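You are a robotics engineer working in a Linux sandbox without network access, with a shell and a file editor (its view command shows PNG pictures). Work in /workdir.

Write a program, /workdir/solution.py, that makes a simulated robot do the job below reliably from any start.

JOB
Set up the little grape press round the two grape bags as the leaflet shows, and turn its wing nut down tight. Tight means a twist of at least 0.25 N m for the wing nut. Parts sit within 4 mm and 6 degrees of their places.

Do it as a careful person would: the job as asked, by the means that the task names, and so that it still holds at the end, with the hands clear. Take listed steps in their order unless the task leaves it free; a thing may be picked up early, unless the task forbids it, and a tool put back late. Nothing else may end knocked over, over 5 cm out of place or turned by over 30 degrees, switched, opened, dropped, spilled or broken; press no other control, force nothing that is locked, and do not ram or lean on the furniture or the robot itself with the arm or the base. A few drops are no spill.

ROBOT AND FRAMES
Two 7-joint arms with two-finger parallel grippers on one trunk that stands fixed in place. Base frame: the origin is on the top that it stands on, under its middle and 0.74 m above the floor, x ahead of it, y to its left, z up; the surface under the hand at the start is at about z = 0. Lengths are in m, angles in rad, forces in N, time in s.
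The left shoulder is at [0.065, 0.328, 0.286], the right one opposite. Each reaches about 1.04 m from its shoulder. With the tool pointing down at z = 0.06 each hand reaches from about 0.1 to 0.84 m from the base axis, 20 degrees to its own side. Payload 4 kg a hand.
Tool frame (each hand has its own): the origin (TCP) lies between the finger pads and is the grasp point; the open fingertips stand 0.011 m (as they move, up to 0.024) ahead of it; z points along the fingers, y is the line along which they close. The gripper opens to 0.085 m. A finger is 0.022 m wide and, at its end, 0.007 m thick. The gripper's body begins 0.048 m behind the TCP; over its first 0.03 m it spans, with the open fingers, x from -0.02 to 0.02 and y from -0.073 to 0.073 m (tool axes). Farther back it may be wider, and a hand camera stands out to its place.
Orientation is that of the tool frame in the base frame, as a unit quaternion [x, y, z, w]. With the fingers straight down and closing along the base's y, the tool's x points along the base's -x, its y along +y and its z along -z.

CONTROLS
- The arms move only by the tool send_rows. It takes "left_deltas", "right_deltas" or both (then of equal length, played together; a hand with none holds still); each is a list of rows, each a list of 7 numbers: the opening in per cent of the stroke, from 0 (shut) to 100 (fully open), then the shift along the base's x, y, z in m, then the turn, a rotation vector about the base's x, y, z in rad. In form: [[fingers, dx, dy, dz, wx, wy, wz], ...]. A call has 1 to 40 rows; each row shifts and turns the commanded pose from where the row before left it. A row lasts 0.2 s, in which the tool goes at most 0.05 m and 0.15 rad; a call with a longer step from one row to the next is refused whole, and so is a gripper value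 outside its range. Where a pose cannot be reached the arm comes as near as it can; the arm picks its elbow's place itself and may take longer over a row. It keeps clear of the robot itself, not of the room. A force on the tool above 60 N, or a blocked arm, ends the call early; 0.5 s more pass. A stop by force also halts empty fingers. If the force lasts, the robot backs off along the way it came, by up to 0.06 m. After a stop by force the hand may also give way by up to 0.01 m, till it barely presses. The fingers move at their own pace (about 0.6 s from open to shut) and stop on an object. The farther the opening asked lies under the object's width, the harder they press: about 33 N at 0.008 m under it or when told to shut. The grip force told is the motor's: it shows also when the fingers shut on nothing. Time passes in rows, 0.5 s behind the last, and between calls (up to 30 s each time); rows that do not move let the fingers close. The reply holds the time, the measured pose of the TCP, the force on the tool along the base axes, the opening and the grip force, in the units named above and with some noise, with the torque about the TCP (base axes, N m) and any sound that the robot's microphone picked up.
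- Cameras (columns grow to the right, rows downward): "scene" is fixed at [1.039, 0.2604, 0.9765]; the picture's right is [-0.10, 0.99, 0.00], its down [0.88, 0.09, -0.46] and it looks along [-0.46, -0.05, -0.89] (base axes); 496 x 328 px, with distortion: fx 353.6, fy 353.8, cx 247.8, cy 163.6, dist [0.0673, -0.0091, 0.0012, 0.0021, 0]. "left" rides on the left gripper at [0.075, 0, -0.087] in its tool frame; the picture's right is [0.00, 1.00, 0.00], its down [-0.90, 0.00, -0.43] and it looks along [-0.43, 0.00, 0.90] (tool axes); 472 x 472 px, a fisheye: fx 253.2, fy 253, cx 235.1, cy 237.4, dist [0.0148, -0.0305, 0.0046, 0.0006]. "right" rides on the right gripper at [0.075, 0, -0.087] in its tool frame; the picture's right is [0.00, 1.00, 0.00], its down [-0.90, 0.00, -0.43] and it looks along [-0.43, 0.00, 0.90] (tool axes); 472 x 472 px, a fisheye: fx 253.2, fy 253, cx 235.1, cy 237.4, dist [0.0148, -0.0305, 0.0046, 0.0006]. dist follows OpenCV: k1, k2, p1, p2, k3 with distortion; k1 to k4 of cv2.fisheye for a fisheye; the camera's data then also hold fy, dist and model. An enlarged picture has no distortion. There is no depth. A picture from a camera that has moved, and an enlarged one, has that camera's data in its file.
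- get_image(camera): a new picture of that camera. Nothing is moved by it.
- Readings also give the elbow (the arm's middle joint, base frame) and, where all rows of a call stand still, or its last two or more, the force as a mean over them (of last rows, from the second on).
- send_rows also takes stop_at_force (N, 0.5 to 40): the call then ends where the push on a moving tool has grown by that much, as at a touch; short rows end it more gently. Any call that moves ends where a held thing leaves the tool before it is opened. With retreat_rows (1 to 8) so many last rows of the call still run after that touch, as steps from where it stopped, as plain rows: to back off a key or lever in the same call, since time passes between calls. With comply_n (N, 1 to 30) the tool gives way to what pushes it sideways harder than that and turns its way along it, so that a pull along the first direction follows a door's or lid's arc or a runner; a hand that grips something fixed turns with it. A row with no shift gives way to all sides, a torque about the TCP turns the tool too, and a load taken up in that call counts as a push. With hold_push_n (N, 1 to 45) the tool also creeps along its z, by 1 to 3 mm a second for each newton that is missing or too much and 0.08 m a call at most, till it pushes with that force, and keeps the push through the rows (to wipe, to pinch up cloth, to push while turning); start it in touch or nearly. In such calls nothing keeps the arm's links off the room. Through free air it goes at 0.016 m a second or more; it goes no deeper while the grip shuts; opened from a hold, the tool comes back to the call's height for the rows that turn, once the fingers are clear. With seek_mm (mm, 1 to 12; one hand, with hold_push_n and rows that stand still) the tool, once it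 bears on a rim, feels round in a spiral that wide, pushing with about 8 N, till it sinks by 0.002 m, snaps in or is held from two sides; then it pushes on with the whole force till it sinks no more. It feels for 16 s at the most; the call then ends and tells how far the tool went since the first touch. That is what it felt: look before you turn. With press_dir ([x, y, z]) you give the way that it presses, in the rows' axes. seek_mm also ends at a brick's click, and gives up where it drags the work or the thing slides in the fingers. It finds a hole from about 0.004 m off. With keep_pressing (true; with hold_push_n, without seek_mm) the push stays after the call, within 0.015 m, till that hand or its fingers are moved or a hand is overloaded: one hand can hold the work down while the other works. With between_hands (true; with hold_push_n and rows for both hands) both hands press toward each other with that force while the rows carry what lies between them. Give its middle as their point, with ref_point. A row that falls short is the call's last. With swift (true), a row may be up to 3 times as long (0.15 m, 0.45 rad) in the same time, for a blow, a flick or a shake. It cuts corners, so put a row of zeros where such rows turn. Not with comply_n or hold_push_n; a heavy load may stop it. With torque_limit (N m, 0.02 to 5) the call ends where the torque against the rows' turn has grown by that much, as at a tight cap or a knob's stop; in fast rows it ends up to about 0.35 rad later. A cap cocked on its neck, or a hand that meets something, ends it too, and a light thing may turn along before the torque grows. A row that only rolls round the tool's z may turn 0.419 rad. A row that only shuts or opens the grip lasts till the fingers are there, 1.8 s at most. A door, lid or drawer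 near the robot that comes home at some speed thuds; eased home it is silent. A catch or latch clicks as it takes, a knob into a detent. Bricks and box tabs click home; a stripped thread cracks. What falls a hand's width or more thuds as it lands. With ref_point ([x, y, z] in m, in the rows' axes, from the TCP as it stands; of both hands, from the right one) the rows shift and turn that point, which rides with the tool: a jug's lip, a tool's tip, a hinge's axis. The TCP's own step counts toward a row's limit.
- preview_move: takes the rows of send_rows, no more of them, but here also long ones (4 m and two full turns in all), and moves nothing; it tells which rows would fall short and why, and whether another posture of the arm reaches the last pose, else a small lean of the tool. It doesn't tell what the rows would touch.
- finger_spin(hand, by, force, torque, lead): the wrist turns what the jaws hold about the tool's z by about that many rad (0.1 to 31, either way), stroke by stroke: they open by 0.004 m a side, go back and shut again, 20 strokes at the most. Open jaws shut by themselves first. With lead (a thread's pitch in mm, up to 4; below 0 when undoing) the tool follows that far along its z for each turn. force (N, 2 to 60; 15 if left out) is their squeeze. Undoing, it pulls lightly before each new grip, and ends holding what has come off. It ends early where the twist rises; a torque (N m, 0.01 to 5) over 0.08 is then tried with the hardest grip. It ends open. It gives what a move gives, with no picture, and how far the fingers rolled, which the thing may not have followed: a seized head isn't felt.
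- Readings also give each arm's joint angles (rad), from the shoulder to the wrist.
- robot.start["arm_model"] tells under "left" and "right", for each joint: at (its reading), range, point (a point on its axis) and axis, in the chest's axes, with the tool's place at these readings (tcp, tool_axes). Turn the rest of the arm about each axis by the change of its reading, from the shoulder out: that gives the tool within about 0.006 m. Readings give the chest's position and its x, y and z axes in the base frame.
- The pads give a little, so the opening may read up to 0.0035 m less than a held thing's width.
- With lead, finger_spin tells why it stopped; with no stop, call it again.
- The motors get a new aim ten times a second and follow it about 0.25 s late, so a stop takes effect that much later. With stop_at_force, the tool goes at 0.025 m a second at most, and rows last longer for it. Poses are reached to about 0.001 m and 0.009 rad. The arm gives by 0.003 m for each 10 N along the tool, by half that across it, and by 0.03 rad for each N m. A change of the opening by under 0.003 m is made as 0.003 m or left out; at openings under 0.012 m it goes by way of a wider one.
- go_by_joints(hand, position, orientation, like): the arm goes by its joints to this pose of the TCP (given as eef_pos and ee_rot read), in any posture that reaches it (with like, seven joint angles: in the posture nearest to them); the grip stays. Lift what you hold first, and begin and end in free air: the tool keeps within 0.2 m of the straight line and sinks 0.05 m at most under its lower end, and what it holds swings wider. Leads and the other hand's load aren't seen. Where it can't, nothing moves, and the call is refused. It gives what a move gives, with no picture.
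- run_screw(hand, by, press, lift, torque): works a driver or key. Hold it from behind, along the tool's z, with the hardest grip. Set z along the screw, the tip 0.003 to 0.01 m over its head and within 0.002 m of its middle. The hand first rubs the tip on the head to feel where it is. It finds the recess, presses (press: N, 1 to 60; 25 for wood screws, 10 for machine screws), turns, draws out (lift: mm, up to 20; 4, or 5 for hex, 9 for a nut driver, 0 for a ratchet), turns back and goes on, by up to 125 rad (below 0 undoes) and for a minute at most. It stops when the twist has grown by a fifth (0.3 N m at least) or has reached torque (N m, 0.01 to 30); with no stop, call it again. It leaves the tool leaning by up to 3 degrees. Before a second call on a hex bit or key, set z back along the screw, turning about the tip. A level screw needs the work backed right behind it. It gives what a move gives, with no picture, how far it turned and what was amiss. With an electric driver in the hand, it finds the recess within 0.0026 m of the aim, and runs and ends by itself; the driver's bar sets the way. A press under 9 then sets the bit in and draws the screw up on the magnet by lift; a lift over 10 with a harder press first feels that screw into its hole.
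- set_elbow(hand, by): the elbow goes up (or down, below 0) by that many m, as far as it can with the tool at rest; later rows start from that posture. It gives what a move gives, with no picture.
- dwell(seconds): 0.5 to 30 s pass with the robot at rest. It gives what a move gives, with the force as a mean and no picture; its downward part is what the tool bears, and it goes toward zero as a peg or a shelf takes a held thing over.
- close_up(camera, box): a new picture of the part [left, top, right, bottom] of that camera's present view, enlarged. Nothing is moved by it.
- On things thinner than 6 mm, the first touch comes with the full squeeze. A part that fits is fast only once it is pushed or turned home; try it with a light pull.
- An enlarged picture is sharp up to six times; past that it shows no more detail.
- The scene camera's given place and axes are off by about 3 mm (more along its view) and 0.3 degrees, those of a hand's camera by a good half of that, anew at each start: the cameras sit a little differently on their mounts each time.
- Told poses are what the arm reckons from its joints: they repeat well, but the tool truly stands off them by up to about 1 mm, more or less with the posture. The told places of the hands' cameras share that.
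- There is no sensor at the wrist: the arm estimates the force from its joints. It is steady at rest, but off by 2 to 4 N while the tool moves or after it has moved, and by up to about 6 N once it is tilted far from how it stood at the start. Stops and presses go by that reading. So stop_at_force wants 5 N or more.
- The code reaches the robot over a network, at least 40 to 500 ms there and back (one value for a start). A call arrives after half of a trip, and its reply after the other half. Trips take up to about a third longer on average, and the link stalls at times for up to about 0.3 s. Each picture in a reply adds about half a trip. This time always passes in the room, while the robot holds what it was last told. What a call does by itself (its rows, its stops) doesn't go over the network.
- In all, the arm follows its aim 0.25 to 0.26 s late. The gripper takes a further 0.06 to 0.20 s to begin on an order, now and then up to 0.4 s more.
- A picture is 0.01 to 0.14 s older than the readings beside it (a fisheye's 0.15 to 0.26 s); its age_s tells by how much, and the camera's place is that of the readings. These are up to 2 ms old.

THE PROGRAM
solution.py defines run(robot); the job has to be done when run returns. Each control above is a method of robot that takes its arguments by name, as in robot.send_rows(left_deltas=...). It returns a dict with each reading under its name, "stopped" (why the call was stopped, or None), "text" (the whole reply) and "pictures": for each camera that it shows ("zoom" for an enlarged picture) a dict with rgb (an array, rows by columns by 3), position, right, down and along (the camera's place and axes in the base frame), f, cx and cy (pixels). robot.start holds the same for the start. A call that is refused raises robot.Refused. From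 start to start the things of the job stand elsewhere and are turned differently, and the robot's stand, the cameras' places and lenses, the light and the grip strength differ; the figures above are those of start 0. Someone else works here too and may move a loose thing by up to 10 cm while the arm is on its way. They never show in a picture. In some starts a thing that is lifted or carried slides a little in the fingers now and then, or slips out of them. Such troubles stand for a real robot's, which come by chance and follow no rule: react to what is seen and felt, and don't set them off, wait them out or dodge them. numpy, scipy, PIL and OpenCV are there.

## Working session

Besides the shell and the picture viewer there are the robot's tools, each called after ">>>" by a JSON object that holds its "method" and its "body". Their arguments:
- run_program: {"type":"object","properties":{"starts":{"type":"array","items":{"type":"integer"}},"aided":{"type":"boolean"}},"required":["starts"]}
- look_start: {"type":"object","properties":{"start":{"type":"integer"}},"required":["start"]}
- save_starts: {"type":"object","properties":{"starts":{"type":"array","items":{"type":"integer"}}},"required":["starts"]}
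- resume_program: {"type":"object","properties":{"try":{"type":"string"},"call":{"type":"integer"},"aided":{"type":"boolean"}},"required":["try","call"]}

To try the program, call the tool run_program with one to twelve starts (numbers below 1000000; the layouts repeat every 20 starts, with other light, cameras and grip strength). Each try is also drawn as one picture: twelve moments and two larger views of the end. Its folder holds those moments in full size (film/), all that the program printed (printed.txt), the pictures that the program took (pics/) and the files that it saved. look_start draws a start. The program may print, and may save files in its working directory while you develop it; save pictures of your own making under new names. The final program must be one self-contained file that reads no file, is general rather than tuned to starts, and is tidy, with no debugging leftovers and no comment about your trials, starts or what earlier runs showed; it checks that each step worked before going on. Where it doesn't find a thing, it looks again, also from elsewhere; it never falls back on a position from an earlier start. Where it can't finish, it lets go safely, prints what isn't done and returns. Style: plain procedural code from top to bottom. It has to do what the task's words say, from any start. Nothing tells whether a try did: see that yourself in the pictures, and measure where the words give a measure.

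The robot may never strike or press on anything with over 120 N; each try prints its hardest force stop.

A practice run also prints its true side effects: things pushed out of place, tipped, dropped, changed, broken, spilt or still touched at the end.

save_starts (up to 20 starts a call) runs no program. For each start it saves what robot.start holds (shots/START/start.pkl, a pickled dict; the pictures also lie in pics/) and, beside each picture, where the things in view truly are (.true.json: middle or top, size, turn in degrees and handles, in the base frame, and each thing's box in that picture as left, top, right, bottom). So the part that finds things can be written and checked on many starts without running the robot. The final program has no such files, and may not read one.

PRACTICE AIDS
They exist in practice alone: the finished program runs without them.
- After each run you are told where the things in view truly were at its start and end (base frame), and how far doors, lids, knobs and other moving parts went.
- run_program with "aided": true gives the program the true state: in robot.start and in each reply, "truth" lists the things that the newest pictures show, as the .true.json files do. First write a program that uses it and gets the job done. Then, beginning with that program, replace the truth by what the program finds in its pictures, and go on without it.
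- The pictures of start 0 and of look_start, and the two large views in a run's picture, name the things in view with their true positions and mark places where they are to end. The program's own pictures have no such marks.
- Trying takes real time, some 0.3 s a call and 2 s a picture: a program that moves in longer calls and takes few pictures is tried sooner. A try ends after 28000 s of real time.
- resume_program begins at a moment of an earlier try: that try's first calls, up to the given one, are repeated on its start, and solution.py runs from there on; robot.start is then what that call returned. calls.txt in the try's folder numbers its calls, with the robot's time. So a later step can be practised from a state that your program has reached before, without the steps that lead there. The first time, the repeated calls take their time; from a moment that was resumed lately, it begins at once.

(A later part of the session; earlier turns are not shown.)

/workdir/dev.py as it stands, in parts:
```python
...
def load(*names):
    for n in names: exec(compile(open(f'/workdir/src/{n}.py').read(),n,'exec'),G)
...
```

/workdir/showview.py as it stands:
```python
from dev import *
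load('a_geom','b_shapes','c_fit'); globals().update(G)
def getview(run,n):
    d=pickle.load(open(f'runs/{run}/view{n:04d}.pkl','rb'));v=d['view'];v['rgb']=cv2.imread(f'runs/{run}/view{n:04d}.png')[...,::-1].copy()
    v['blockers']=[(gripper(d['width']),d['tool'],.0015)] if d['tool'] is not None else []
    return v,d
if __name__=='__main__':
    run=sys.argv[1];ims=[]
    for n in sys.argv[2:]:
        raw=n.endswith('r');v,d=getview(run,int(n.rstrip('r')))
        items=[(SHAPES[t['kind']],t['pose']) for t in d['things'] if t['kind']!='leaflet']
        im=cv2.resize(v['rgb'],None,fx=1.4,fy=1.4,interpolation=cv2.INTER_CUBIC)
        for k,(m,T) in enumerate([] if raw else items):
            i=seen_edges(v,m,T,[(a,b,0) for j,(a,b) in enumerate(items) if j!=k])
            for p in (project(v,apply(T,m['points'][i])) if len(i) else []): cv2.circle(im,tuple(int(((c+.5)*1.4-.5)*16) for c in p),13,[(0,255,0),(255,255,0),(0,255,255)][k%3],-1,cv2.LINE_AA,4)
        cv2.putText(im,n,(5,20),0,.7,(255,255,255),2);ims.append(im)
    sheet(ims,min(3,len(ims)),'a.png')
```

```bash
cd /workdir && cat src/i_work.py src/j_job.py
```

```text
# ---------------------------------------------------------------- picking and placing

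# how high a part hovers over its place before it is lowered
HOVER = {"bag": 0.03, "half": 0.03, "staple": 0.04, "board": 0.062, "block": 0.034, "plate": 0.062, "nut": 0.024}
# from how high a part may be let go where the basket leaves the fingers no room
DROPS = {"board": (0, 0.005, 0.01, 0.015)}
PITCH, TIGHT_TWIST = 0.002, 0.5


def has_moved(world, hand, thing, slack):
    before = thing["pose"]
    if not locate(world, hand, thing):
        look_for(world, hand, thing)
        return True
    shift, angle = gap(before, thing["pose"])
    return shift > slack or angle > 18 * slack


def close_on(world, plan, slack):
    """Goes down to the thing of a plan and shuts the fingers. Returns whether they hold it."""
    hand, thing = plan["hand"], plan["thing"]
    world["opening"][hand], world["goals"] = plan["opening"], [(hand, thing["pose"] @ plan["take"])]
    short_of = plan["take"] @ pose(-plan["run_in"] * UP)
    travel(world, hand, above(hand, thing["pose"] @ short_of, 0.09))
    if has_moved(world, hand, thing, slack):
        return False
    expect(glide(world, hand, above(hand, thing["pose"] @ short_of, 0.035)))
    if has_moved(world, hand, thing, slack):
        return False
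    entry, grasp = thing["pose"] @ short_of, thing["pose"] @ plan["take"]
    expect(glide(world, hand, above(hand, entry, 0.03)))
    feel(world, hand, [entry, grasp], 9)
    if gap(tool(world, hand), grasp)[0] < 0.003:
        set_jaws(world, hand, 0)
        note("grip", jaw_width(world, hand), world["reading"][hand + "_grasp_force"], gap(tool(world, hand), grasp))
        if -0.005 < jaw_width(world, hand) - plan["width"] < 0.004 + 0.02 * gap(plan["take"], plan["grip"])[1]:
            return True
        set_jaws(world, hand, plan["opening"])
    note("missed", gap(tool(world, hand), grasp))
    out = shifted(entry, max(0, tool(world, hand)[2, 3] - entry[2, 3]) * UP)
    expect(glide(world, hand, out, above(hand, entry, 0.09)))
    if not has_moved(world, hand, thing, slack):
        world["failures"][hand].append(grasp)
    return False


def pick(world, make_plan):
    """Takes up the thing of a plan, which is made anew whenever the thing has moved. Returns the plan."""
    for slack in (0.005, 0.005, 0.007, 0.009, 0.009):
        plan = make_plan()
        hand, thing = plan["hand"], plan["thing"]
        note("plan", thing["kind"], hand, round(plan["cost"], 1), thing["pose"][:3, 3], plan["opening"], stances_of(hand, thing["pose"] @ plan["take"])[0], "stop" in plan)
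        if close_on(world, plan, slack):
            break
    else:
        lose(thing, "cannot be taken up")
    world["load"] = thing
    held = inv(plan["grip"]) @ plan["take"] @ inv(tool(world, hand)) @ thing["pose"]
    source = [] if thing.get("astray") else [thing["pose"]]
    thing.update(held=held, width=plan["width"], depth_error=None, in_the_way=False, balked=False, source=source)
    lifted = above(hand, tool(world, hand), 0.025 if is_upright(thing) and thing["kind"] != "staple" else 0.04)
    expect(glide(world, hand, lifted, stride=0.008))
    thing["pose"] = tool(world, hand) @ thing["held"]
    seen = sight_load(world, hand, [look(world, hand, outline_of(thing))])
    expect(not seen and "stop" not in plan and "the %s is not seen in the fingers" % thing["kind"])
    return plan


def release(world, hand, retreat=()):
    """Opens the fingers a little, and draws them back by the shifts of the retreat and then straight up."""
    load = world["load"]
    load["pose"] = tool(world, hand) @ load["held"]
    set_jaws(world, hand, max(jaw_width(world, hand), load["width"]) + RELEASE)
    world["load"] = None
    way = list(itertools.accumulate(retreat, shifted, initial=tool(world, hand)))
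    feel(world, hand, [*way[1:], above(hand, way[-1], 0.02)], 10)
    expect(glide(world, hand, above(hand, tool(world, hand), 0.06)))


def the_basket(world):
    return [thing for thing in the_press(world) if thing["kind"] == "half"]


def eyes_near(world, T):
    """The two eyes of the basket that are nearest to a pose."""
    eyes = np.concatenate([apply(half["pose"], EYE * [(1, 1, 1), (-1, 1, 1)]) for half in the_basket(world)])
    return eyes[np.argsort(np.linalg.norm(eyes - T[:3, 3], axis=1))[:2]]


def target_of(world, kind, place):
    """The pose of a place; for a staple, midway between the basket's eyes as they stand."""
    target = the_pan(world)["pose"] @ place
    if kind == "staple":
        target[:2, 3] = eyes_near(world, target).mean(0)[:2]
    return target


def aim(world, hand, place):
    """Sights the load and the press together. Returns the load's target."""
    load = world["load"]
    load["pose"] = tool(world, hand) @ load["held"]
    near = apply(target_of(world, load["kind"], place), SHAPES[load["kind"]]["corners"])
    views = [look(world, hand), look(world, hand, np.r_[outline_of(load), near])]
    expect(not sight_load(world, hand, views[1:]) and "the %s is not seen in the fingers" % load["kind"])
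    sight_press(world, views)
    if load["kind"] == "staple":
        spans = freedom((0.001, 0.001, 0.0005), (0, 0, 0.7))
        for half in the_basket(world):
            half["pose"] = refit(world, views[1:], half, spans, search=False)[0]
        note("eyes", apply(inv(the_pan(world)["pose"]), eyes_near(world, load["pose"])) * 1000)
    return target_of(world, load["kind"], place)


def lower(world, hand, place, drop):
    """Brings the load over its place in the press and lowers it there."""
    load, kind = world["load"], world["load"]["kind"]
    target, rise = target_of(world, kind, place), HOVER[kind] * UP
    aside = 0.02 * unit((apply(target, SHAPES[kind]["middle"]) - the_pan(world)["pose"][:3, 3]) * (1, 1, 0))
    if kind in ("plate", "nut"):
        aside = -0.06 * unit((target @ inv(load["held"]))[:3, 0] * (1, 1, 0))
    aside *= kind != "staple"
    world["goals"].append((hand, target @ inv(load["held"])))
    travel(world, hand, shifted(target, rise + aside) @ inv(load["held"]))
    for force in (8, 12, 16):
        goal = aim(world, hand, place) @ inv(load["held"])
        expect(glide(world, hand, shifted(goal, rise), stride=0.008))
        if not feel(world, hand, [shifted(goal, rise - 0.007 * UP)], 8):
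            feel(world, hand, [shifted(goal, rise - 0.011 * UP), shifted(goal, drop * UP)], force)
        short = tool(world, hand)[2, 3] - goal[2, 3]
        note("lower", (tool(world, hand)[:3, 3] - goal[:3, 3]) * 1000, world["reading"]["stopped"] and world["reading"]["stopped"][:40], world["reading"][hand + "_ft_force"])
        if short < drop + (0.003 if world["reading"]["stopped"] else 0.005):
            return
        expect(not holds(world, hand) and "the %s has left the fingers" % kind)
        back_up = shifted(tool(world, hand), rise - short * UP)
        expect(glide(world, hand, back_up, shifted(goal, rise + aside), stride=0.008))
    lose(the_pan(world), "does not take the %s, and is looked over" % kind)


def set_down(world, hand, target):
    """Puts the load on the table, or a staple in its holder. Unless it surely lies as meant, it counts as lost.

    A load that touches too early is tried elsewhere; if it does so there too, it has turned in the fingers."""
    load, kind = world["load"], world["load"]["kind"]
    world["goals"].append((hand, target @ inv(load["held"])))
    travel(world, hand, above(hand, target @ inv(load["held"]), 0.04))
    load["pose"] = tool(world, hand) @ load["held"]
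    seen = sight_load(world, hand, [look(world, hand, outline_of(load))])
    if kind == "staple" and target[2, 2] > 0.99:
        holder = [thing for thing in world["things"] if thing["kind"] == "holder"][0]
        if not locate(world, hand, holder):
            lose(holder, "is not where it was")
        target = min(free_slots(world), key=lambda slot: sum(gap(slot, target)))
    goal = target @ inv(load["held"])
    feel(world, hand, [above(hand, goal, 0.032), goal], 8)
    note("set down", (tool(world, hand)[:3, 3] - goal[:3, 3]) * 1000, world["reading"]["stopped"] and world["reading"]["stopped"][:40])
    early = tool(world, hand)[2, 3] > goal[2, 3] + 0.012
    if early and seen and not load["balked"]:
        load["balked"] = True
        glide(world, hand, above(hand, tool(world, hand), 0.04))
        raise RuntimeError("the %s cannot be set down there" % kind)
    aslant, back = kind != "staple" and target[2, 2] < 0.99, -tool(world, hand)[:3, 2]
    # drawn back level, the upper finger wipes a part that stands aslant over onto its foot
    release(world, hand, [0.025 * aslant * unit(back * (1, 1, 0)), 0.035 * (aslant or kind == "half") * back])
    load.update(pose=target, astray=target[2, 2] < 0.99, lost=early or aslant or not seen)
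    if load["lost"]:
        world["fallen"].add(kind)


def drag_clear(world, thing):
    """Draws a part that the fingers cannot get round along the table, with their shut tips pressed on it."""
    plan = plan_drag(world, thing)
    expect(not plan and "the %s cannot be drawn into the open" % thing["kind"])
    hand, touch, shift = plan
    note("DRAG", thing["kind"], hand, touch[:3, 3], touch[:3, 2], shift)
    world["opening"][hand] = 0.0
    travel(world, hand, above(hand, touch, 0.05))
    feel(world, hand, [above(hand, touch, 0.01), shifted(touch, -0.004 * UP)], 6)
    play(world, hand, np.tile(np.r_[shift / 15, 0, 0, 0], (15, 1)), hold_push_n=8, press_dir=[0, 0, -1])
    note("dragged", tool(world, hand)[:3, 3], world["reading"]["stopped"])
    thing.update(pose=shifted(thing["pose"], shift), lost=True, boxed_in=0)
    expect(glide(world, hand, above(hand, tool(world, hand), 0.06)))


def check_place(world, hand, thing, place):
    """Looks at a part that was let go, and finds how it truly lies."""
    view = look(world, hand)
    thing["pose"] = the_pan(world)["pose"] @ place
    sight_press(world, [view])
    spans = freedom((0.003, 0.003, 0.002), (1.5, 1.5, 6))
    thing["pose"], share, _ = pin_down(world, view, thing, spans, [the_pan(world)["pose"] @ place])
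    note("check", thing["kind"], round(share, 2), 0, (middle_of(thing) - middle_of(dict(thing, pose=the_pan(world)["pose"] @ place))) * 1000, np.degrees(rotvec((inv(the_pan(world)["pose"] @ place) @ thing["pose"])[:3, :3])))
    if share < 0.45:
        lose(thing, "is not seen in its place")


def roll_of(hand, T):
    return stances_of(hand, T)[0, 5]


def regrip_nut(world, hand, nut):
    """Turns the open hand back above the nut's wings, and takes the nut by its hub."""
    nut["pose"] = flat(*nut["pose"][:3, 3], yaw_of(nut["pose"]))
    views = [look(world, hand, outline_of(nut))]
    starts = [nut["pose"] @ flat(0, 0, 0, yaw) for yaw in np.arange(0, np.pi, np.pi / 5)]
    nut["pose"], share, _ = refit(world, views, nut, freedom((0.002, 0.002, 0.003), (0, 0, 22)), starts)
    note("nut", round(share, 2), nut["pose"][:3, 3] * 1000, np.degrees(yaw_of(nut["pose"])), [(t["centre"], t["yaw"]) for t in DEV.get("truth", []) if t["name"] == "wing nut"])
    if share < 0.45:
        lose(nut, "is not seen on the spindle")
    grasps = [nut["pose"] @ flat(0, 0, 0.006 + linkage(nut["width"])[1], yaw) @ pose(R=DOWN) for yaw in (0, np.pi)]
    grasp = min(grasps, key=lambda T: abs(roll_of(hand, T) - 0.9))
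    world["opening"][hand] = nut["width"] + 0.016
    travel(world, hand, shifted(grasp, 0.045 * UP))
    feel(world, hand, [shifted(grasp, 0.035 * UP), grasp], 9)
    set_jaws(world, hand, 0)
    world["load"], nut["held"] = nut, inv(tool(world, hand)) @ nut["pose"]
    expect(not holds(world, hand) and "the fingers missed the wing nut")


def screw_down(world, hand, nut):
    """Turns the wing nut down in half turns, and in small steps at the last, till it is tight.

    The wrist's torque is read roughly: the mean over three steps counts, less what it reads while the nut runs free."""
    running, steps = nut.setdefault("running", [world["reading"][hand + "_wrist_torque"][2]]), None
    for _ in range(400):
        if roll_of(hand, tool(world, hand)) < -1.5 or not holds(world, hand):
            release(world, hand)
            regrip_nut(world, hand, nut)
        T = tool(world, hand)
        if steps is None:
            stride = 0.12 if nut["pose"][2, 3] > NUT_SEAT + 0.0015 else 0.07
            rows = np.tile([0, 0, 0, 0, 0, -stride], (min(40, int((roll_of(hand, T) + 1.6) / stride) + 1), 1))
            options = {"torque_limit": 0.35, "hold_push_n": 6}
        else:
            rows, options = np.tile([0, 0, -0.025 * PITCH / (2 * np.pi), 0, 0, -0.025], (2, 1)), {}
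        stop = play(world, hand, rows, ref_point=(T[:3, :3] @ nut["held"][:3, 3] * (1, 1, 0)).tolist(), **options)
        nut["pose"], torque = tool(world, hand) @ nut["held"], world["reading"][hand + "_wrist_torque"][2]
        note("turn", steps is not None, round(roll_of(hand, tool(world, hand)) - roll_of(hand, T), 3), round(nut["pose"][2, 3] * 1000, 1), round(torque, 2), round(np.median(running), 2), [t["yaw"] for t in DEV.get("truth", []) if t["name"] in ("wing nut", "thrust plate")], stop and stop[:70])
        if steps is not None:
            steps.append(torque)
            if len(steps) >= 3 and np.mean(steps[-3:]) - np.median(running) > TIGHT_TWIST:
                return
        elif nut["pose"][2, 3] > NUT_SEAT + 0.0025 or not stop:
            running.append(torque)
        elif "torque" in stop:
            steps = []
    raise RuntimeError("the wing nut does not get tight")


# ---------------------------------------------------------------- the job

MOST_MOVES, MOST_MISHAPS = 64, 6


def near_press(world, thing, margin):
    return np.linalg.norm((middle_of(thing) - the_pan(world)["pose"][:3, 3])[:2]) < 0.11 + margin


def strays(world):
    """The parts that lie in the pan but are not in place, the uppermost first."""
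    inside = [t for t in world["things"] if t.get("astray") and near_press(world, t, 0) and middle_of(t)[2] > FLOOR]
    return sorted(inside, key=lambda thing: -middle_of(thing)[2])


def sits(world, thing, place, slack):
    """Whether a part sits within the slack (m) of a place, and is tilted and turned off it by as little."""
    kind, target = thing["kind"], the_pan(world)["pose"] @ place
    off = middle_of(thing) - apply(target, SHAPES[kind]["middle"])
    proud = np.abs(outline_of(thing)[:, 2] - outline_of(dict(thing, pose=target))[:, 2]).max()
    tilt = np.arccos(min(1, thing["pose"][2, 2]))
    turned = 0 if kind == "plate" else min(gap(T, thing["pose"])[1] for T in alike(kind, target))
    return max(np.hypot(*off[:2]), abs(off[2]), proud - 0.002) < slack and max(tilt, turned) < 23 * slack


def tighten(world, hand, step, nut):
    """Runs the wing nut, which is on the spindle, down and tight."""
    if not world["load"]:
        hover_over(world, hand, nut["pose"][:3, 3], 0)
        regrip_nut(world, hand, nut)
    screw_down(world, hand, nut)
    note("tight")
    release(world, hand)
    nut.update(step=step, seat=0, astray=False)


def plan_step(world, kind, options):
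    """The next move towards one of the options (place, drop) for a kind; what lies astray in the press comes first."""
    loose = strays(world) or [t for t in world["things"] if t["kind"] == kind and "step" not in t]
    expect(not loose and "no %s is found" % kind)
    first = loose[0]
    if len(strays(world)) > 1 or first["kind"] != kind:
        plan = plan_removal(world, loose)
    else:
        targets = [(shifted(the_pan(world)["pose"] @ place, drop * UP), 200 * drop) for place, drop in options]
        plan = plan_part(world, loose, targets)
    if not plan:
        first["boxed_in"] = first.get("boxed_in", 0) + 1
        lose(first, "cannot be gripped where it lies")
    plan["thing"]["boxed_in"] = 0
    return plan


def advance(world, step):
    """Makes one move of a step: books a part that sits well, clears the press, or brings a part in or nearer."""
    kind, slack = STEPS[step][0], 0.0032 + 0.0004 * world["redone"][step]
    for thing in (t for t in strays(world) if t["kind"] == kind):
        if thing.get("threaded"):
            return tighten(world, thing["threaded"], step, thing)
        for seat, place in free_places(world, step):
            if kind != "nut" and not thing.get("in_the_way") and sits(world, thing, place, slack):
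                return thing.update(step=step, seat=seat, astray=False)
    world["redone"][step] += bool(strays(world))
    options = [(T, drop) for _, place in free_places(world, step) for drop in DROPS.get(kind, (0,))
               for T in (turned_round(place, 18) if kind == "nut" else alike(kind, place))]
    plan = pick(world, lambda: plan_step(world, kind, options))
    hand, thing = plan["hand"], plan["thing"]
    if "stop" in plan:
        set_down(world, hand, plan["stop"])
        return search_for_lost(world)
    place, drop = options[plan["choice"]]
    lower(world, hand, place, drop)
    thing["astray"] = True
    if kind == "nut":
        thing["threaded"] = hand
        return tighten(world, hand, step, thing)
    release(world, hand)
    check_place(world, hand, thing, place)


def put_away(world):
    """Frees the hand: what it still holds goes back to where it came from, or else to a free spot on the table."""
    hand, load = world["busy"], world["load"]
    world["reading"] = world["robot"].dwell(seconds=0.8)
    for who, goal in world["goals"] if not load or holds(world, hand) else ():
        world["failures"][who].append(goal)
    world["goals"] = []
    if load and load.get("threaded"):
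        release(world, hand)
    elif load and holds(world, hand):
        kind, spots = load["kind"], free_spots(world, load)
        as_held = tipped(kind, [rotvec((tool(world, hand) @ load["held"])[:3, :3])])
        stops = ([(T, -4) for T in load["source"]] + [(T, 0) for spot in spots for T in rests_at(kind, spot)]
                 + [(T, 8) for spot in spots for T in over_spot(kind, spot, as_held)])
        expect(not stops and "there is no room on the table for the %s" % kind)
        targets, costs = map(np.array, zip(*stops))
        costs = costs + effort(world, hand, targets @ inv(load["held"]), 1.1)
        load["source"] = []
        set_down(world, hand, targets[costs.argmin()])
    elif load:
        load.update(pose=tool(world, hand) @ load["held"], lost=True)
        world["fallen"].add(load["kind"])
        world["load"] = None


def review_press(world, views):
    """Takes a part that has been knocked out of its place off the books, and with it the parts of later steps."""
    knocked = len(STEPS)
    for thing in sorted((t for t in the_press(world) if "step" in t), key=lambda t: t["step"]):
        before = refit(world, views, thing, freedom((0.001, 0.001, 0.001), (0.5, 0.5, 1)), search=False)[1]
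        T, share, count = refit(world, views, thing, freedom((0.008, 0.008, 0.003), (4, 4, 10)))
        note("review", thing["kind"], round(before, 2), round(share, 2), count, 1000 * distance(thing, dict(thing, pose=T)))
        if count > 90 and (share < 0.45 or share > before + 0.05):
            thing.update(pose=T, lost=share < 0.6)
        place = STEPS[thing["step"]][1][thing["seat"]]
        if thing["step"] > knocked or thing.get("lost") or not sits(world, thing, place, 0.0048):
            knocked = min(knocked, thing.pop("step"))
            thing["astray"] = True


def search_for_lost(world):
    """Searches for each thing that is lost, and forgets one that is not found near where it was."""
    for thing in iter(lambda: next((t for t in world["things"] if t.get("lost")), None), None):
        known = sum(t["kind"] == thing["kind"] and not t.get("lost") for t in world["things"])
        views = search_for(world, thing) if known < COUNTS[thing["kind"]] else None
        if not views and thing["kind"] == "pan":
            thing["lost"] = False
        elif not views:
            world["things"] = [t for t in world["things"] if t is not thing]
        elif near_press(world, thing, SHAPES[thing["kind"]]["radius"]):
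            review_press(world, views)


def open_up(world):
    """Marks the parts of the latest step to be taken off again, so that the fingers get at a stray."""
    placed = [thing for thing in the_press(world) if "step" in thing]
    latest = max((thing["step"] for thing in placed), default=None)
    for thing in placed:
        if thing["step"] == latest:
            del thing["step"]
            thing.update(astray=True, in_the_way=True)


def regroup(world):
    """After a mishap: frees the hand and finds what is lost; after several, takes stock of the table anew."""
    put_away(world)
    if (np.abs(joints(world, world["busy"])[[2, 4]]) > (0.6, 1.9)).any():
        park(world, world["busy"])
    search_for_lost(world)
    if any(thing.get("boxed_in", 0) > 1 and thing["kind"] in ("bag", "half", "staple") for thing in strays(world)):
        open_up(world)
    for thing in [t for t in world["things"] if t.get("boxed_in", 0) > 1 and middle_of(t)[2] < 0.028]:
        succeeds(world, 1, drag_clear, thing)
        search_for_lost(world)
    if world["mishaps"] % 3 == 0:
        world["things"] = [t for t in world["things"]
                           if t["kind"] in ("pan", "leaflet") or "step" in t or t.get("astray")]
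    if missing(world):
        survey(world)
        sharpen(world)
        search_for_lost(world)
    note([(t["kind"], np.round(middle_of(t)[:2], 3).tolist(), round(np.degrees(yaw_of(t["pose"])))) for t in world["things"] if "step" not in t])


def begin(world):
    """Takes stock of the table, and finds how the hands' cameras sit."""
    world["things"] = []
    unfold(world)
    survey(world)
    for hand in ("right", "left"):
        calibrate(world, hand)
    sharpen(world)
    note([(t["kind"], np.round(middle_of(t)[:2], 3).tolist(), round(np.degrees(yaw_of(t["pose"])))) for t in world["things"]])


def let_down(world):
    """Lowers the load where it is till it bears on something, and lets it go."""
    hand = world["busy"]
    feel(world, hand, [shifted(tool(world, hand), (0.012 - tool(world, hand)[2, 3]) * UP)], 8)
    release(world, hand)


def assemble(world):
    """Works on the first of the leaflet's steps that is not done, till all are or too many moves in a row go wrong."""
    for _ in range(MOST_MOVES):
        if not open_steps(world) or world["mishaps"] > MOST_MISHAPS:
            return
        if succeeds(world, 1, advance, open_steps(world)[0]):
            world["mishaps"], world["goals"] = 0, []
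        else:
            world["mishaps"] += 1
            if not succeeds(world, 3, regroup):
                return


def run(robot):
    world = {
        "robot": robot, "reading": robot.start,
        "opening": dict.fromkeys(HANDS, STROKE),     # what each gripper is told
        "mounts": dict.fromkeys(HANDS, np.eye(4)),   # how each hand's camera sits off its told place
        "busy": None, "load": None,                  # the hand that is at work, and what it holds
        "things": [], "fallen": set(),               # what is known on the table, and the kinds that have slipped
        "bare": np.zeros(TABLE_SIZE, bool),          # where bare table was seen
        "goals": [],                                 # the tool poses of the present move
        "failures": {hand: [] for hand in HANDS},    # tool poses at which a move went wrong
        "mishaps": 0, "redone": [0] * len(STEPS),    # moves gone wrong in a row, and parts set anew in each step
    }
    if succeeds(world, 3, begin):
        assemble(world)
    if not succeeds(world, 3, put_away) and world["load"]:
        succeeds(world, 1, let_down)
    if world["busy"] and not succeeds(world, 3, park, world["busy"]):
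        print("Not done: the hands are not clear.")
    undone = ["%s (%d)" % (STEPS[step][0], len(free_places(world, step))) for step in open_steps(world)]
    print("Not done: " + ", ".join(undone) + "." if undone else "The press is set up and its wing nut is tight.")
```

```bash
cd /workdir && python showview.py 044_start160 47 50 56 47r 50r 56r && python - <<'E'
import pickle,numpy as np
for n in (47,50,56):
    d=pickle.load(open(f'runs/044_start160/view{n:04d}.pkl','rb'))
    print(n,d['width'],np.round(d['tool'][:3,3],4),np.round(d['tool'][:3,2],2),[(t['centre'],t.get('tilt'),t['yaw']) for t in d['truth'] if 'bag' in t['name']])
    for t,l in zip(d['things'],d['load']):
        if l: print('   est',np.round(t['pose'][:3,3],4),np.round(t['pose'][:3,2],2))
E
grep -n "bag" src/b_shapes.py src/f_plan.py | cut -c1-200
```

```text
47 0.0389 [0.627  0.1973 0.0692] [ 0.16 -0.13 -0.98] [([0.287, -0.071, 0.025], 0, 128.0), ([0.648, 0.18, 0.05], 0, 140.0)]
   est [0.6483 0.1797 0.0246] [ 0. -0.  1.]
50 0.0281 [0.4357 0.1129 0.1137] [ 0.16  0.18 -0.97] [([0.287, -0.071, 0.025], 0, 128.0), ([0.455, 0.134, 0.069], 4, -130.0)]
   est [0.4536 0.1337 0.0694] [-0.    0.01  1.  ]
56 0.0281 [0.4241 0.1012 0.1241] [ 0.4   0.46 -0.79] [([0.287, -0.071, 0.025], 0, 128.0), ([0.453, 0.134, 0.094], 26, -131.0)]
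   est [0.4528 0.1331 0.0696] [-0.  0.  1.]
src/b_shapes.py:41:def bag_pieces():
src/b_shapes.py:43:    bag = loft([np.c_[oval * (a, b), np.full(24, z)] for a, b, z in
src/b_shapes.py:46:    return [dict(bag, smooth=True)]
src/b_shapes.py:87:    "bag": model(bag_pieces(), 0.002),
src/f_plan.py:7:STEPS = (("bag", [flat(0, y, FLOOR) for y in (0.03, -0.03)]),
src/f_plan.py:15:LIKE_TURNS = {"bag": 2, "half": 1, "staple": 2, "board": 1, "block": 2, "plate": 18, "nut": 2, "holder": 2}
src/f_plan.py:17:TOPPLED = {"staple": [(0, np.pi / 2, 0), (np.pi / 2, 0, 0)], "bag": [(np.pi / 2, 0, 0)],
src/f_plan.py:21:ASLANT = {"bag": [(0.58, 0, 0)], "plate": [(0.9, 0, 0)],
src/f_plan.py:83:    y, z, width, offsets = {"bag": (0, 0.029, 0.0416, (0, 0.012, 0.019, 0.025)), "nut": (0, 0.016, 0.034, (0,)),
src/f_plan.py:92:    return {"bag": ([(x, y) for x in (0, 0.012, -0.012) for y in (0.009, -0.009)], 0.05), "board": (board, 0.012),
```

View /workdir/v/a.png

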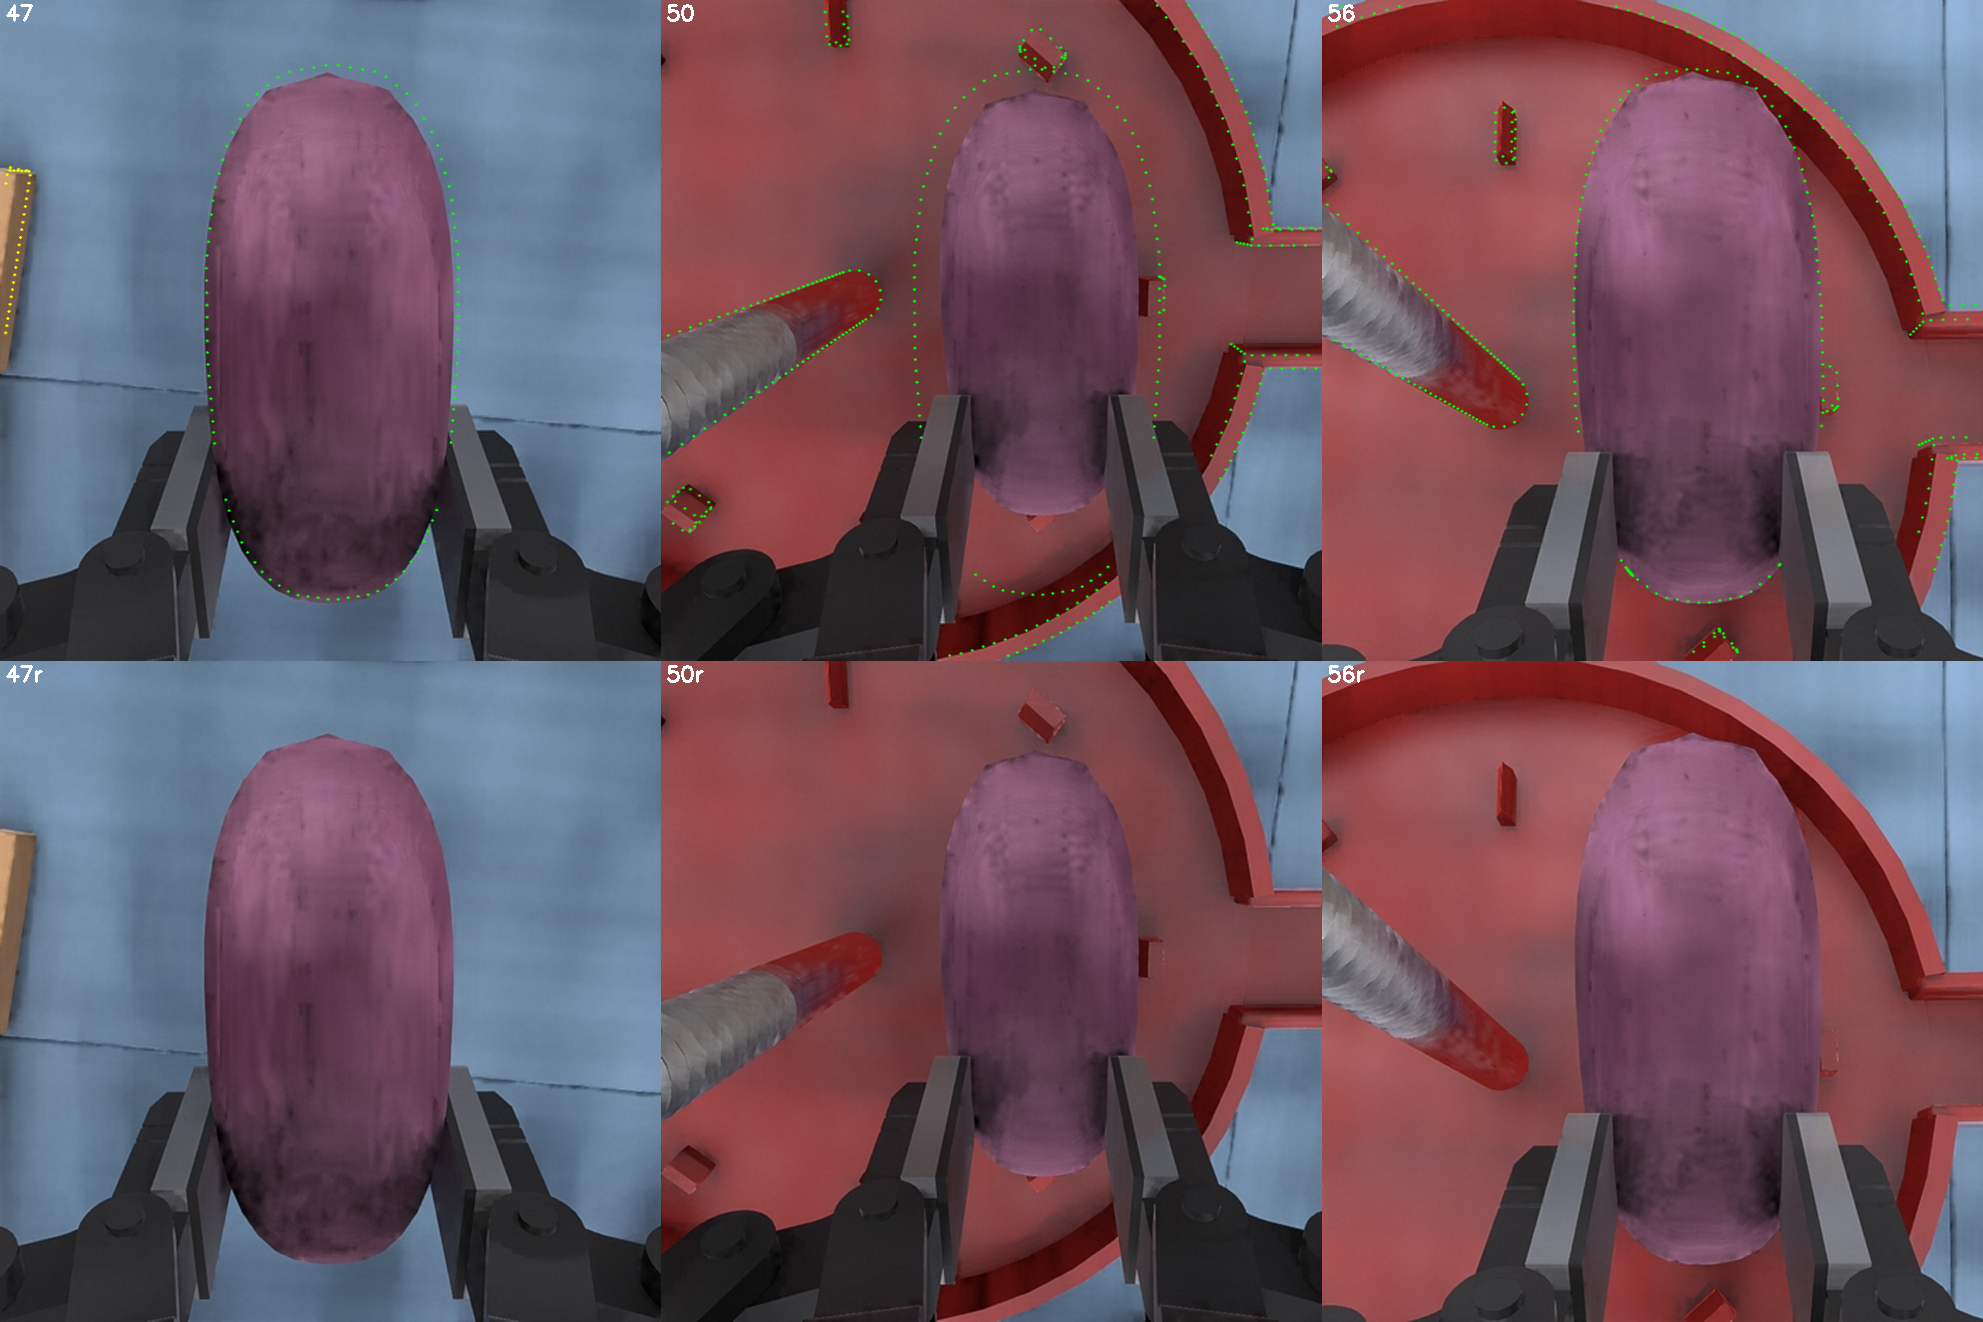

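```bash
cd /workdir && cat dev.py | head -40; cat t_search.py | head -40; cat src/c_fit.py | sed -n 95,163p
```

```text
import pickle,json,glob,sys,time
from PIL import Image
def load(*names):
    for n in names: exec(compile(open(f'/workdir/src/{n}.py').read(),n,'exec'),G)
G={}
def mkview(pic,cam=None):
    import numpy as np
    from scipy.spatial.transform import Rotation
    v=dict(pic); R=Rotation.from_matrix(np.stack([pic['right'],pic['down'],pic['along']],1)).as_matrix()
    v['pose']=G['pose'](pic['position'],R); v['camera']=cam
    return v
def overlay(view,items,sc=2,blockers=()):
    import numpy as np,cv2
    im=cv2.resize(view['rgb'],None,fx=sc,fy=sc,interpolation=cv2.INTER_CUBIC)
    for k,(m,T) in enumerate(items):
        i=G['seen_edges'](view,m,T,blockers)
        if not len(i): continue
        for p in G['project'](view,G['apply'](T,m['points'][i])):
            cv2.circle(im,(int(((p[0]+.5)*sc-.5)*16),int(((p[1]+.5)*sc-.5)*16)),int(8*sc),[(0,255,0),(255,255,0),(0,255,255)][k%3],-1,cv2.LINE_AA,4)
    return im
def sheet(ims,cols,name,sc=1):
    w=max(i.shape[1] for i in ims);h=max(i.shape[0] for i in ims)
    M=Image.new('RGB',(w*cols,h*((len(ims)+cols-1)//cols)))
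    for i,m in enumerate(ims): M.paste(Image.fromarray(m),((i%cols)*w,(i//cols)*h))
    if sc!=1: M=M.resize((int(M.width*sc),int(M.height*sc)),Image.LANCZOS)
    M.save('/workdir/v/'+name)
NAME={'press pan':'pan','basket half':'half','staple':'staple','grape bag':'bag','press board':'board','press block':'block','thrust plate':'plate','wing nut':'nut','leaflet':'leaflet'}
def truth_poses(things):
    import numpy as np
    out=[]
    for t in things:
        k=NAME.get(t['name'])
        if not k: continue
        m=G['SHAPES'][k]['middle'] if k!='leaflet' else np.zeros(3)
        out.append((k,G['flat'](*t['centre'][:2],t['foot_top_z'][0],np.radians(t['yaw']))@G['flat'](-m[0],-m[1]),t))
    return out
def start_truth(s):
    seen={}
    for c in ('scene','left','right'):
        for t in json.load(open(f'/workdir/shots/{s}/pics/000_{c}.true.json'))['things']: seen[tuple(t['centre'])]=t
from showview import *
load('d_find','e_reach','f_plan','g_move','h_look','hh_search');G['note']=lambda *a:V and print('  ',*a); globals().update(G)
np.set_printoptions(precision=3,suppress=True,linewidth=160)
V='-v' in sys.argv
def cases(run):
    import re
    L=open(f'runs/{run}/notes.txt').read().split('\n')
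    for i,l in enumerate(L):
        if ' LOST ' in l:
            a=int(l[1:l.index(']')]);t=[x for x in L[i:] if ' truth ' in x][0];b=int(t[1:t.index(']')])
            yield l.split()[2],[n for n in range(a+1,b+1) if glob.glob(f'runs/{run}/view{n:04d}.pkl')],t
if __name__=='__main__':
  ims=[]
  for run in [a for a in sys.argv[1:] if a!='-v']:
    for kind,ns,t in cases(run):
        vs=[getview(run,n) for n in ns];vs=[x for x in vs if x[0].get('model')!='fisheye'];d=vs[0][1];views=[x[0] for x in vs]
        th=[t for t in d['things'] if t.get('lost')][0];t0=time.time()
        T,sure=search_views(views,kind,middle_of(th),[t for t in d['things'] if t is not th])
        print(run,kind,'%.2f'%sure,apply(T,SHAPES[kind]['middle']),'tilt %.0f'%np.degrees(np.arccos(T[2,2])),'%.0fs'%(time.time()-t0),t[:110],flush=True)
        ims.append(overlay(views[0],[(SHAPES[kind],T)],1))
  sheet(ims,4,'a.png',.8)

def twist_slope(profile, about):
    return np.c_[profile["slope"], np.cross(profile["points"] - about, profile["slope"])]


def freedom(shifts, degrees, axes=np.eye(3)):
    """Twists by which a pose is unsure: shifts along and turns about the given axes."""
    spans = np.zeros((6, 6))
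    spans[:3, :3], spans[3:, 3:] = axes * shifts, axes * np.radians(degrees)
    return spans[:, np.abs(spans).sum(0) > 0]


def coarse_search(profiles, spans, about, size):
    """The twist, out of a grid over the three widest freedoms, that lays the most edges on contrast."""
    moves = np.linalg.norm(spans[:3], axis=0) + size * np.linalg.norm(spans[3:], axis=0)
    wide = np.argsort(-moves)[:3]
    cell = max(0.0006, (np.prod(2 * moves[wide]) / 6000) ** (1 / len(wide)))
    grid = np.array(list(itertools.product(*[np.linspace(-1, 1, 2 * int(m / cell) + 1) * (m >= cell)
                                             for m in moves[wide]])))
    twists = grid @ spans[:, wide].T
    total, count = np.zeros(len(grid)), 0
    for profile in profiles:
        some = slice(None, None, len(profile["index"]) // 300 + 1)
        weight = edge_peaks(profile)[1][some]
        width = max(0.6 * cell * profile["scale"] / profile["step"], 1.0)
        places = np.arange(weight.shape[1])
        near = (weight[:, None, :] * np.exp(-0.5 * ((places[:, None] - places) / width) ** 2)).max(2)
        near[:, [0, -1]] = 0
        moved = twist_slope(profile, about)[some] @ twists.T / profile["step"] + len(places) // 2
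        total += np.take_along_axis(near, np.clip(np.rint(moved), 0, len(places) - 1).astype(int), 1).sum(0)
        count += len(near)
    return twists[np.argmax(total / count - 0.02 * (grid ** 2).sum(1))]


def fit(views, shape, T, spans, blockers=(), about=None, search=True):
    """Moves a model within its freedoms till its edges lie on those in the views.

    Returns the pose, the share of its visible edge points that found an edge, and their number."""
    start, anchor = T, shape["middle"] if about is None else apply(inv(T), about)
    size = 0.7 * shape["radius"]
    for span in ((spans, 0.4 * spans) if search else ()):
        about = apply(T, anchor)
        reach = np.linalg.norm(span[:3], axis=0).max() * 1.4 + size * np.linalg.norm(span[3:], axis=0).max()
        profiles = [p for p in (edge_profiles(v, shape, T, reach + 0.001, blockers) for v in views) if p]
        if profiles:
            T = twisted(T, coarse_search(profiles, span, about, size), about)
    share, count = 0.0, 0
    for width in (0.0009, 0.0005, 0.00035):
        about = apply(T, anchor)
        profiles = [p for p in (edge_profiles(v, shape, T, 4 * width, blockers) for v in views) if p]
        if not profiles:
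            return start, 0.0, 0
        so_far = np.r_[about - apply(start, anchor), rotvec(T[:3, :3] @ start[:3, :3].T)]
        so_far = np.linalg.lstsq(spans, so_far, rcond=None)[0]
        x = np.zeros(spans.shape[1])
        for _ in range(5):
            normal, right, found = 4 * np.eye(len(x)), -4 * (so_far + x), []
            for profile in profiles:
                slope = twist_slope(profile, about) @ spans
                pixels = max(width * profile["scale"], 0.8)
                rest, weight = pull(profile, slope @ x, pixels)
                found.append(weight)
                weight = weight / max(0.0007 * profile["scale"], 1.5) ** 2
                normal += slope.T @ (weight[:, None] * slope)
                right += slope.T @ (weight * rest)
            x += np.linalg.solve(normal, right)
        T = twisted(T, spans @ x, about)
        share, count = np.mean(np.concatenate(found) > 0.15), sum(map(len, found))
    return T, share, count
```

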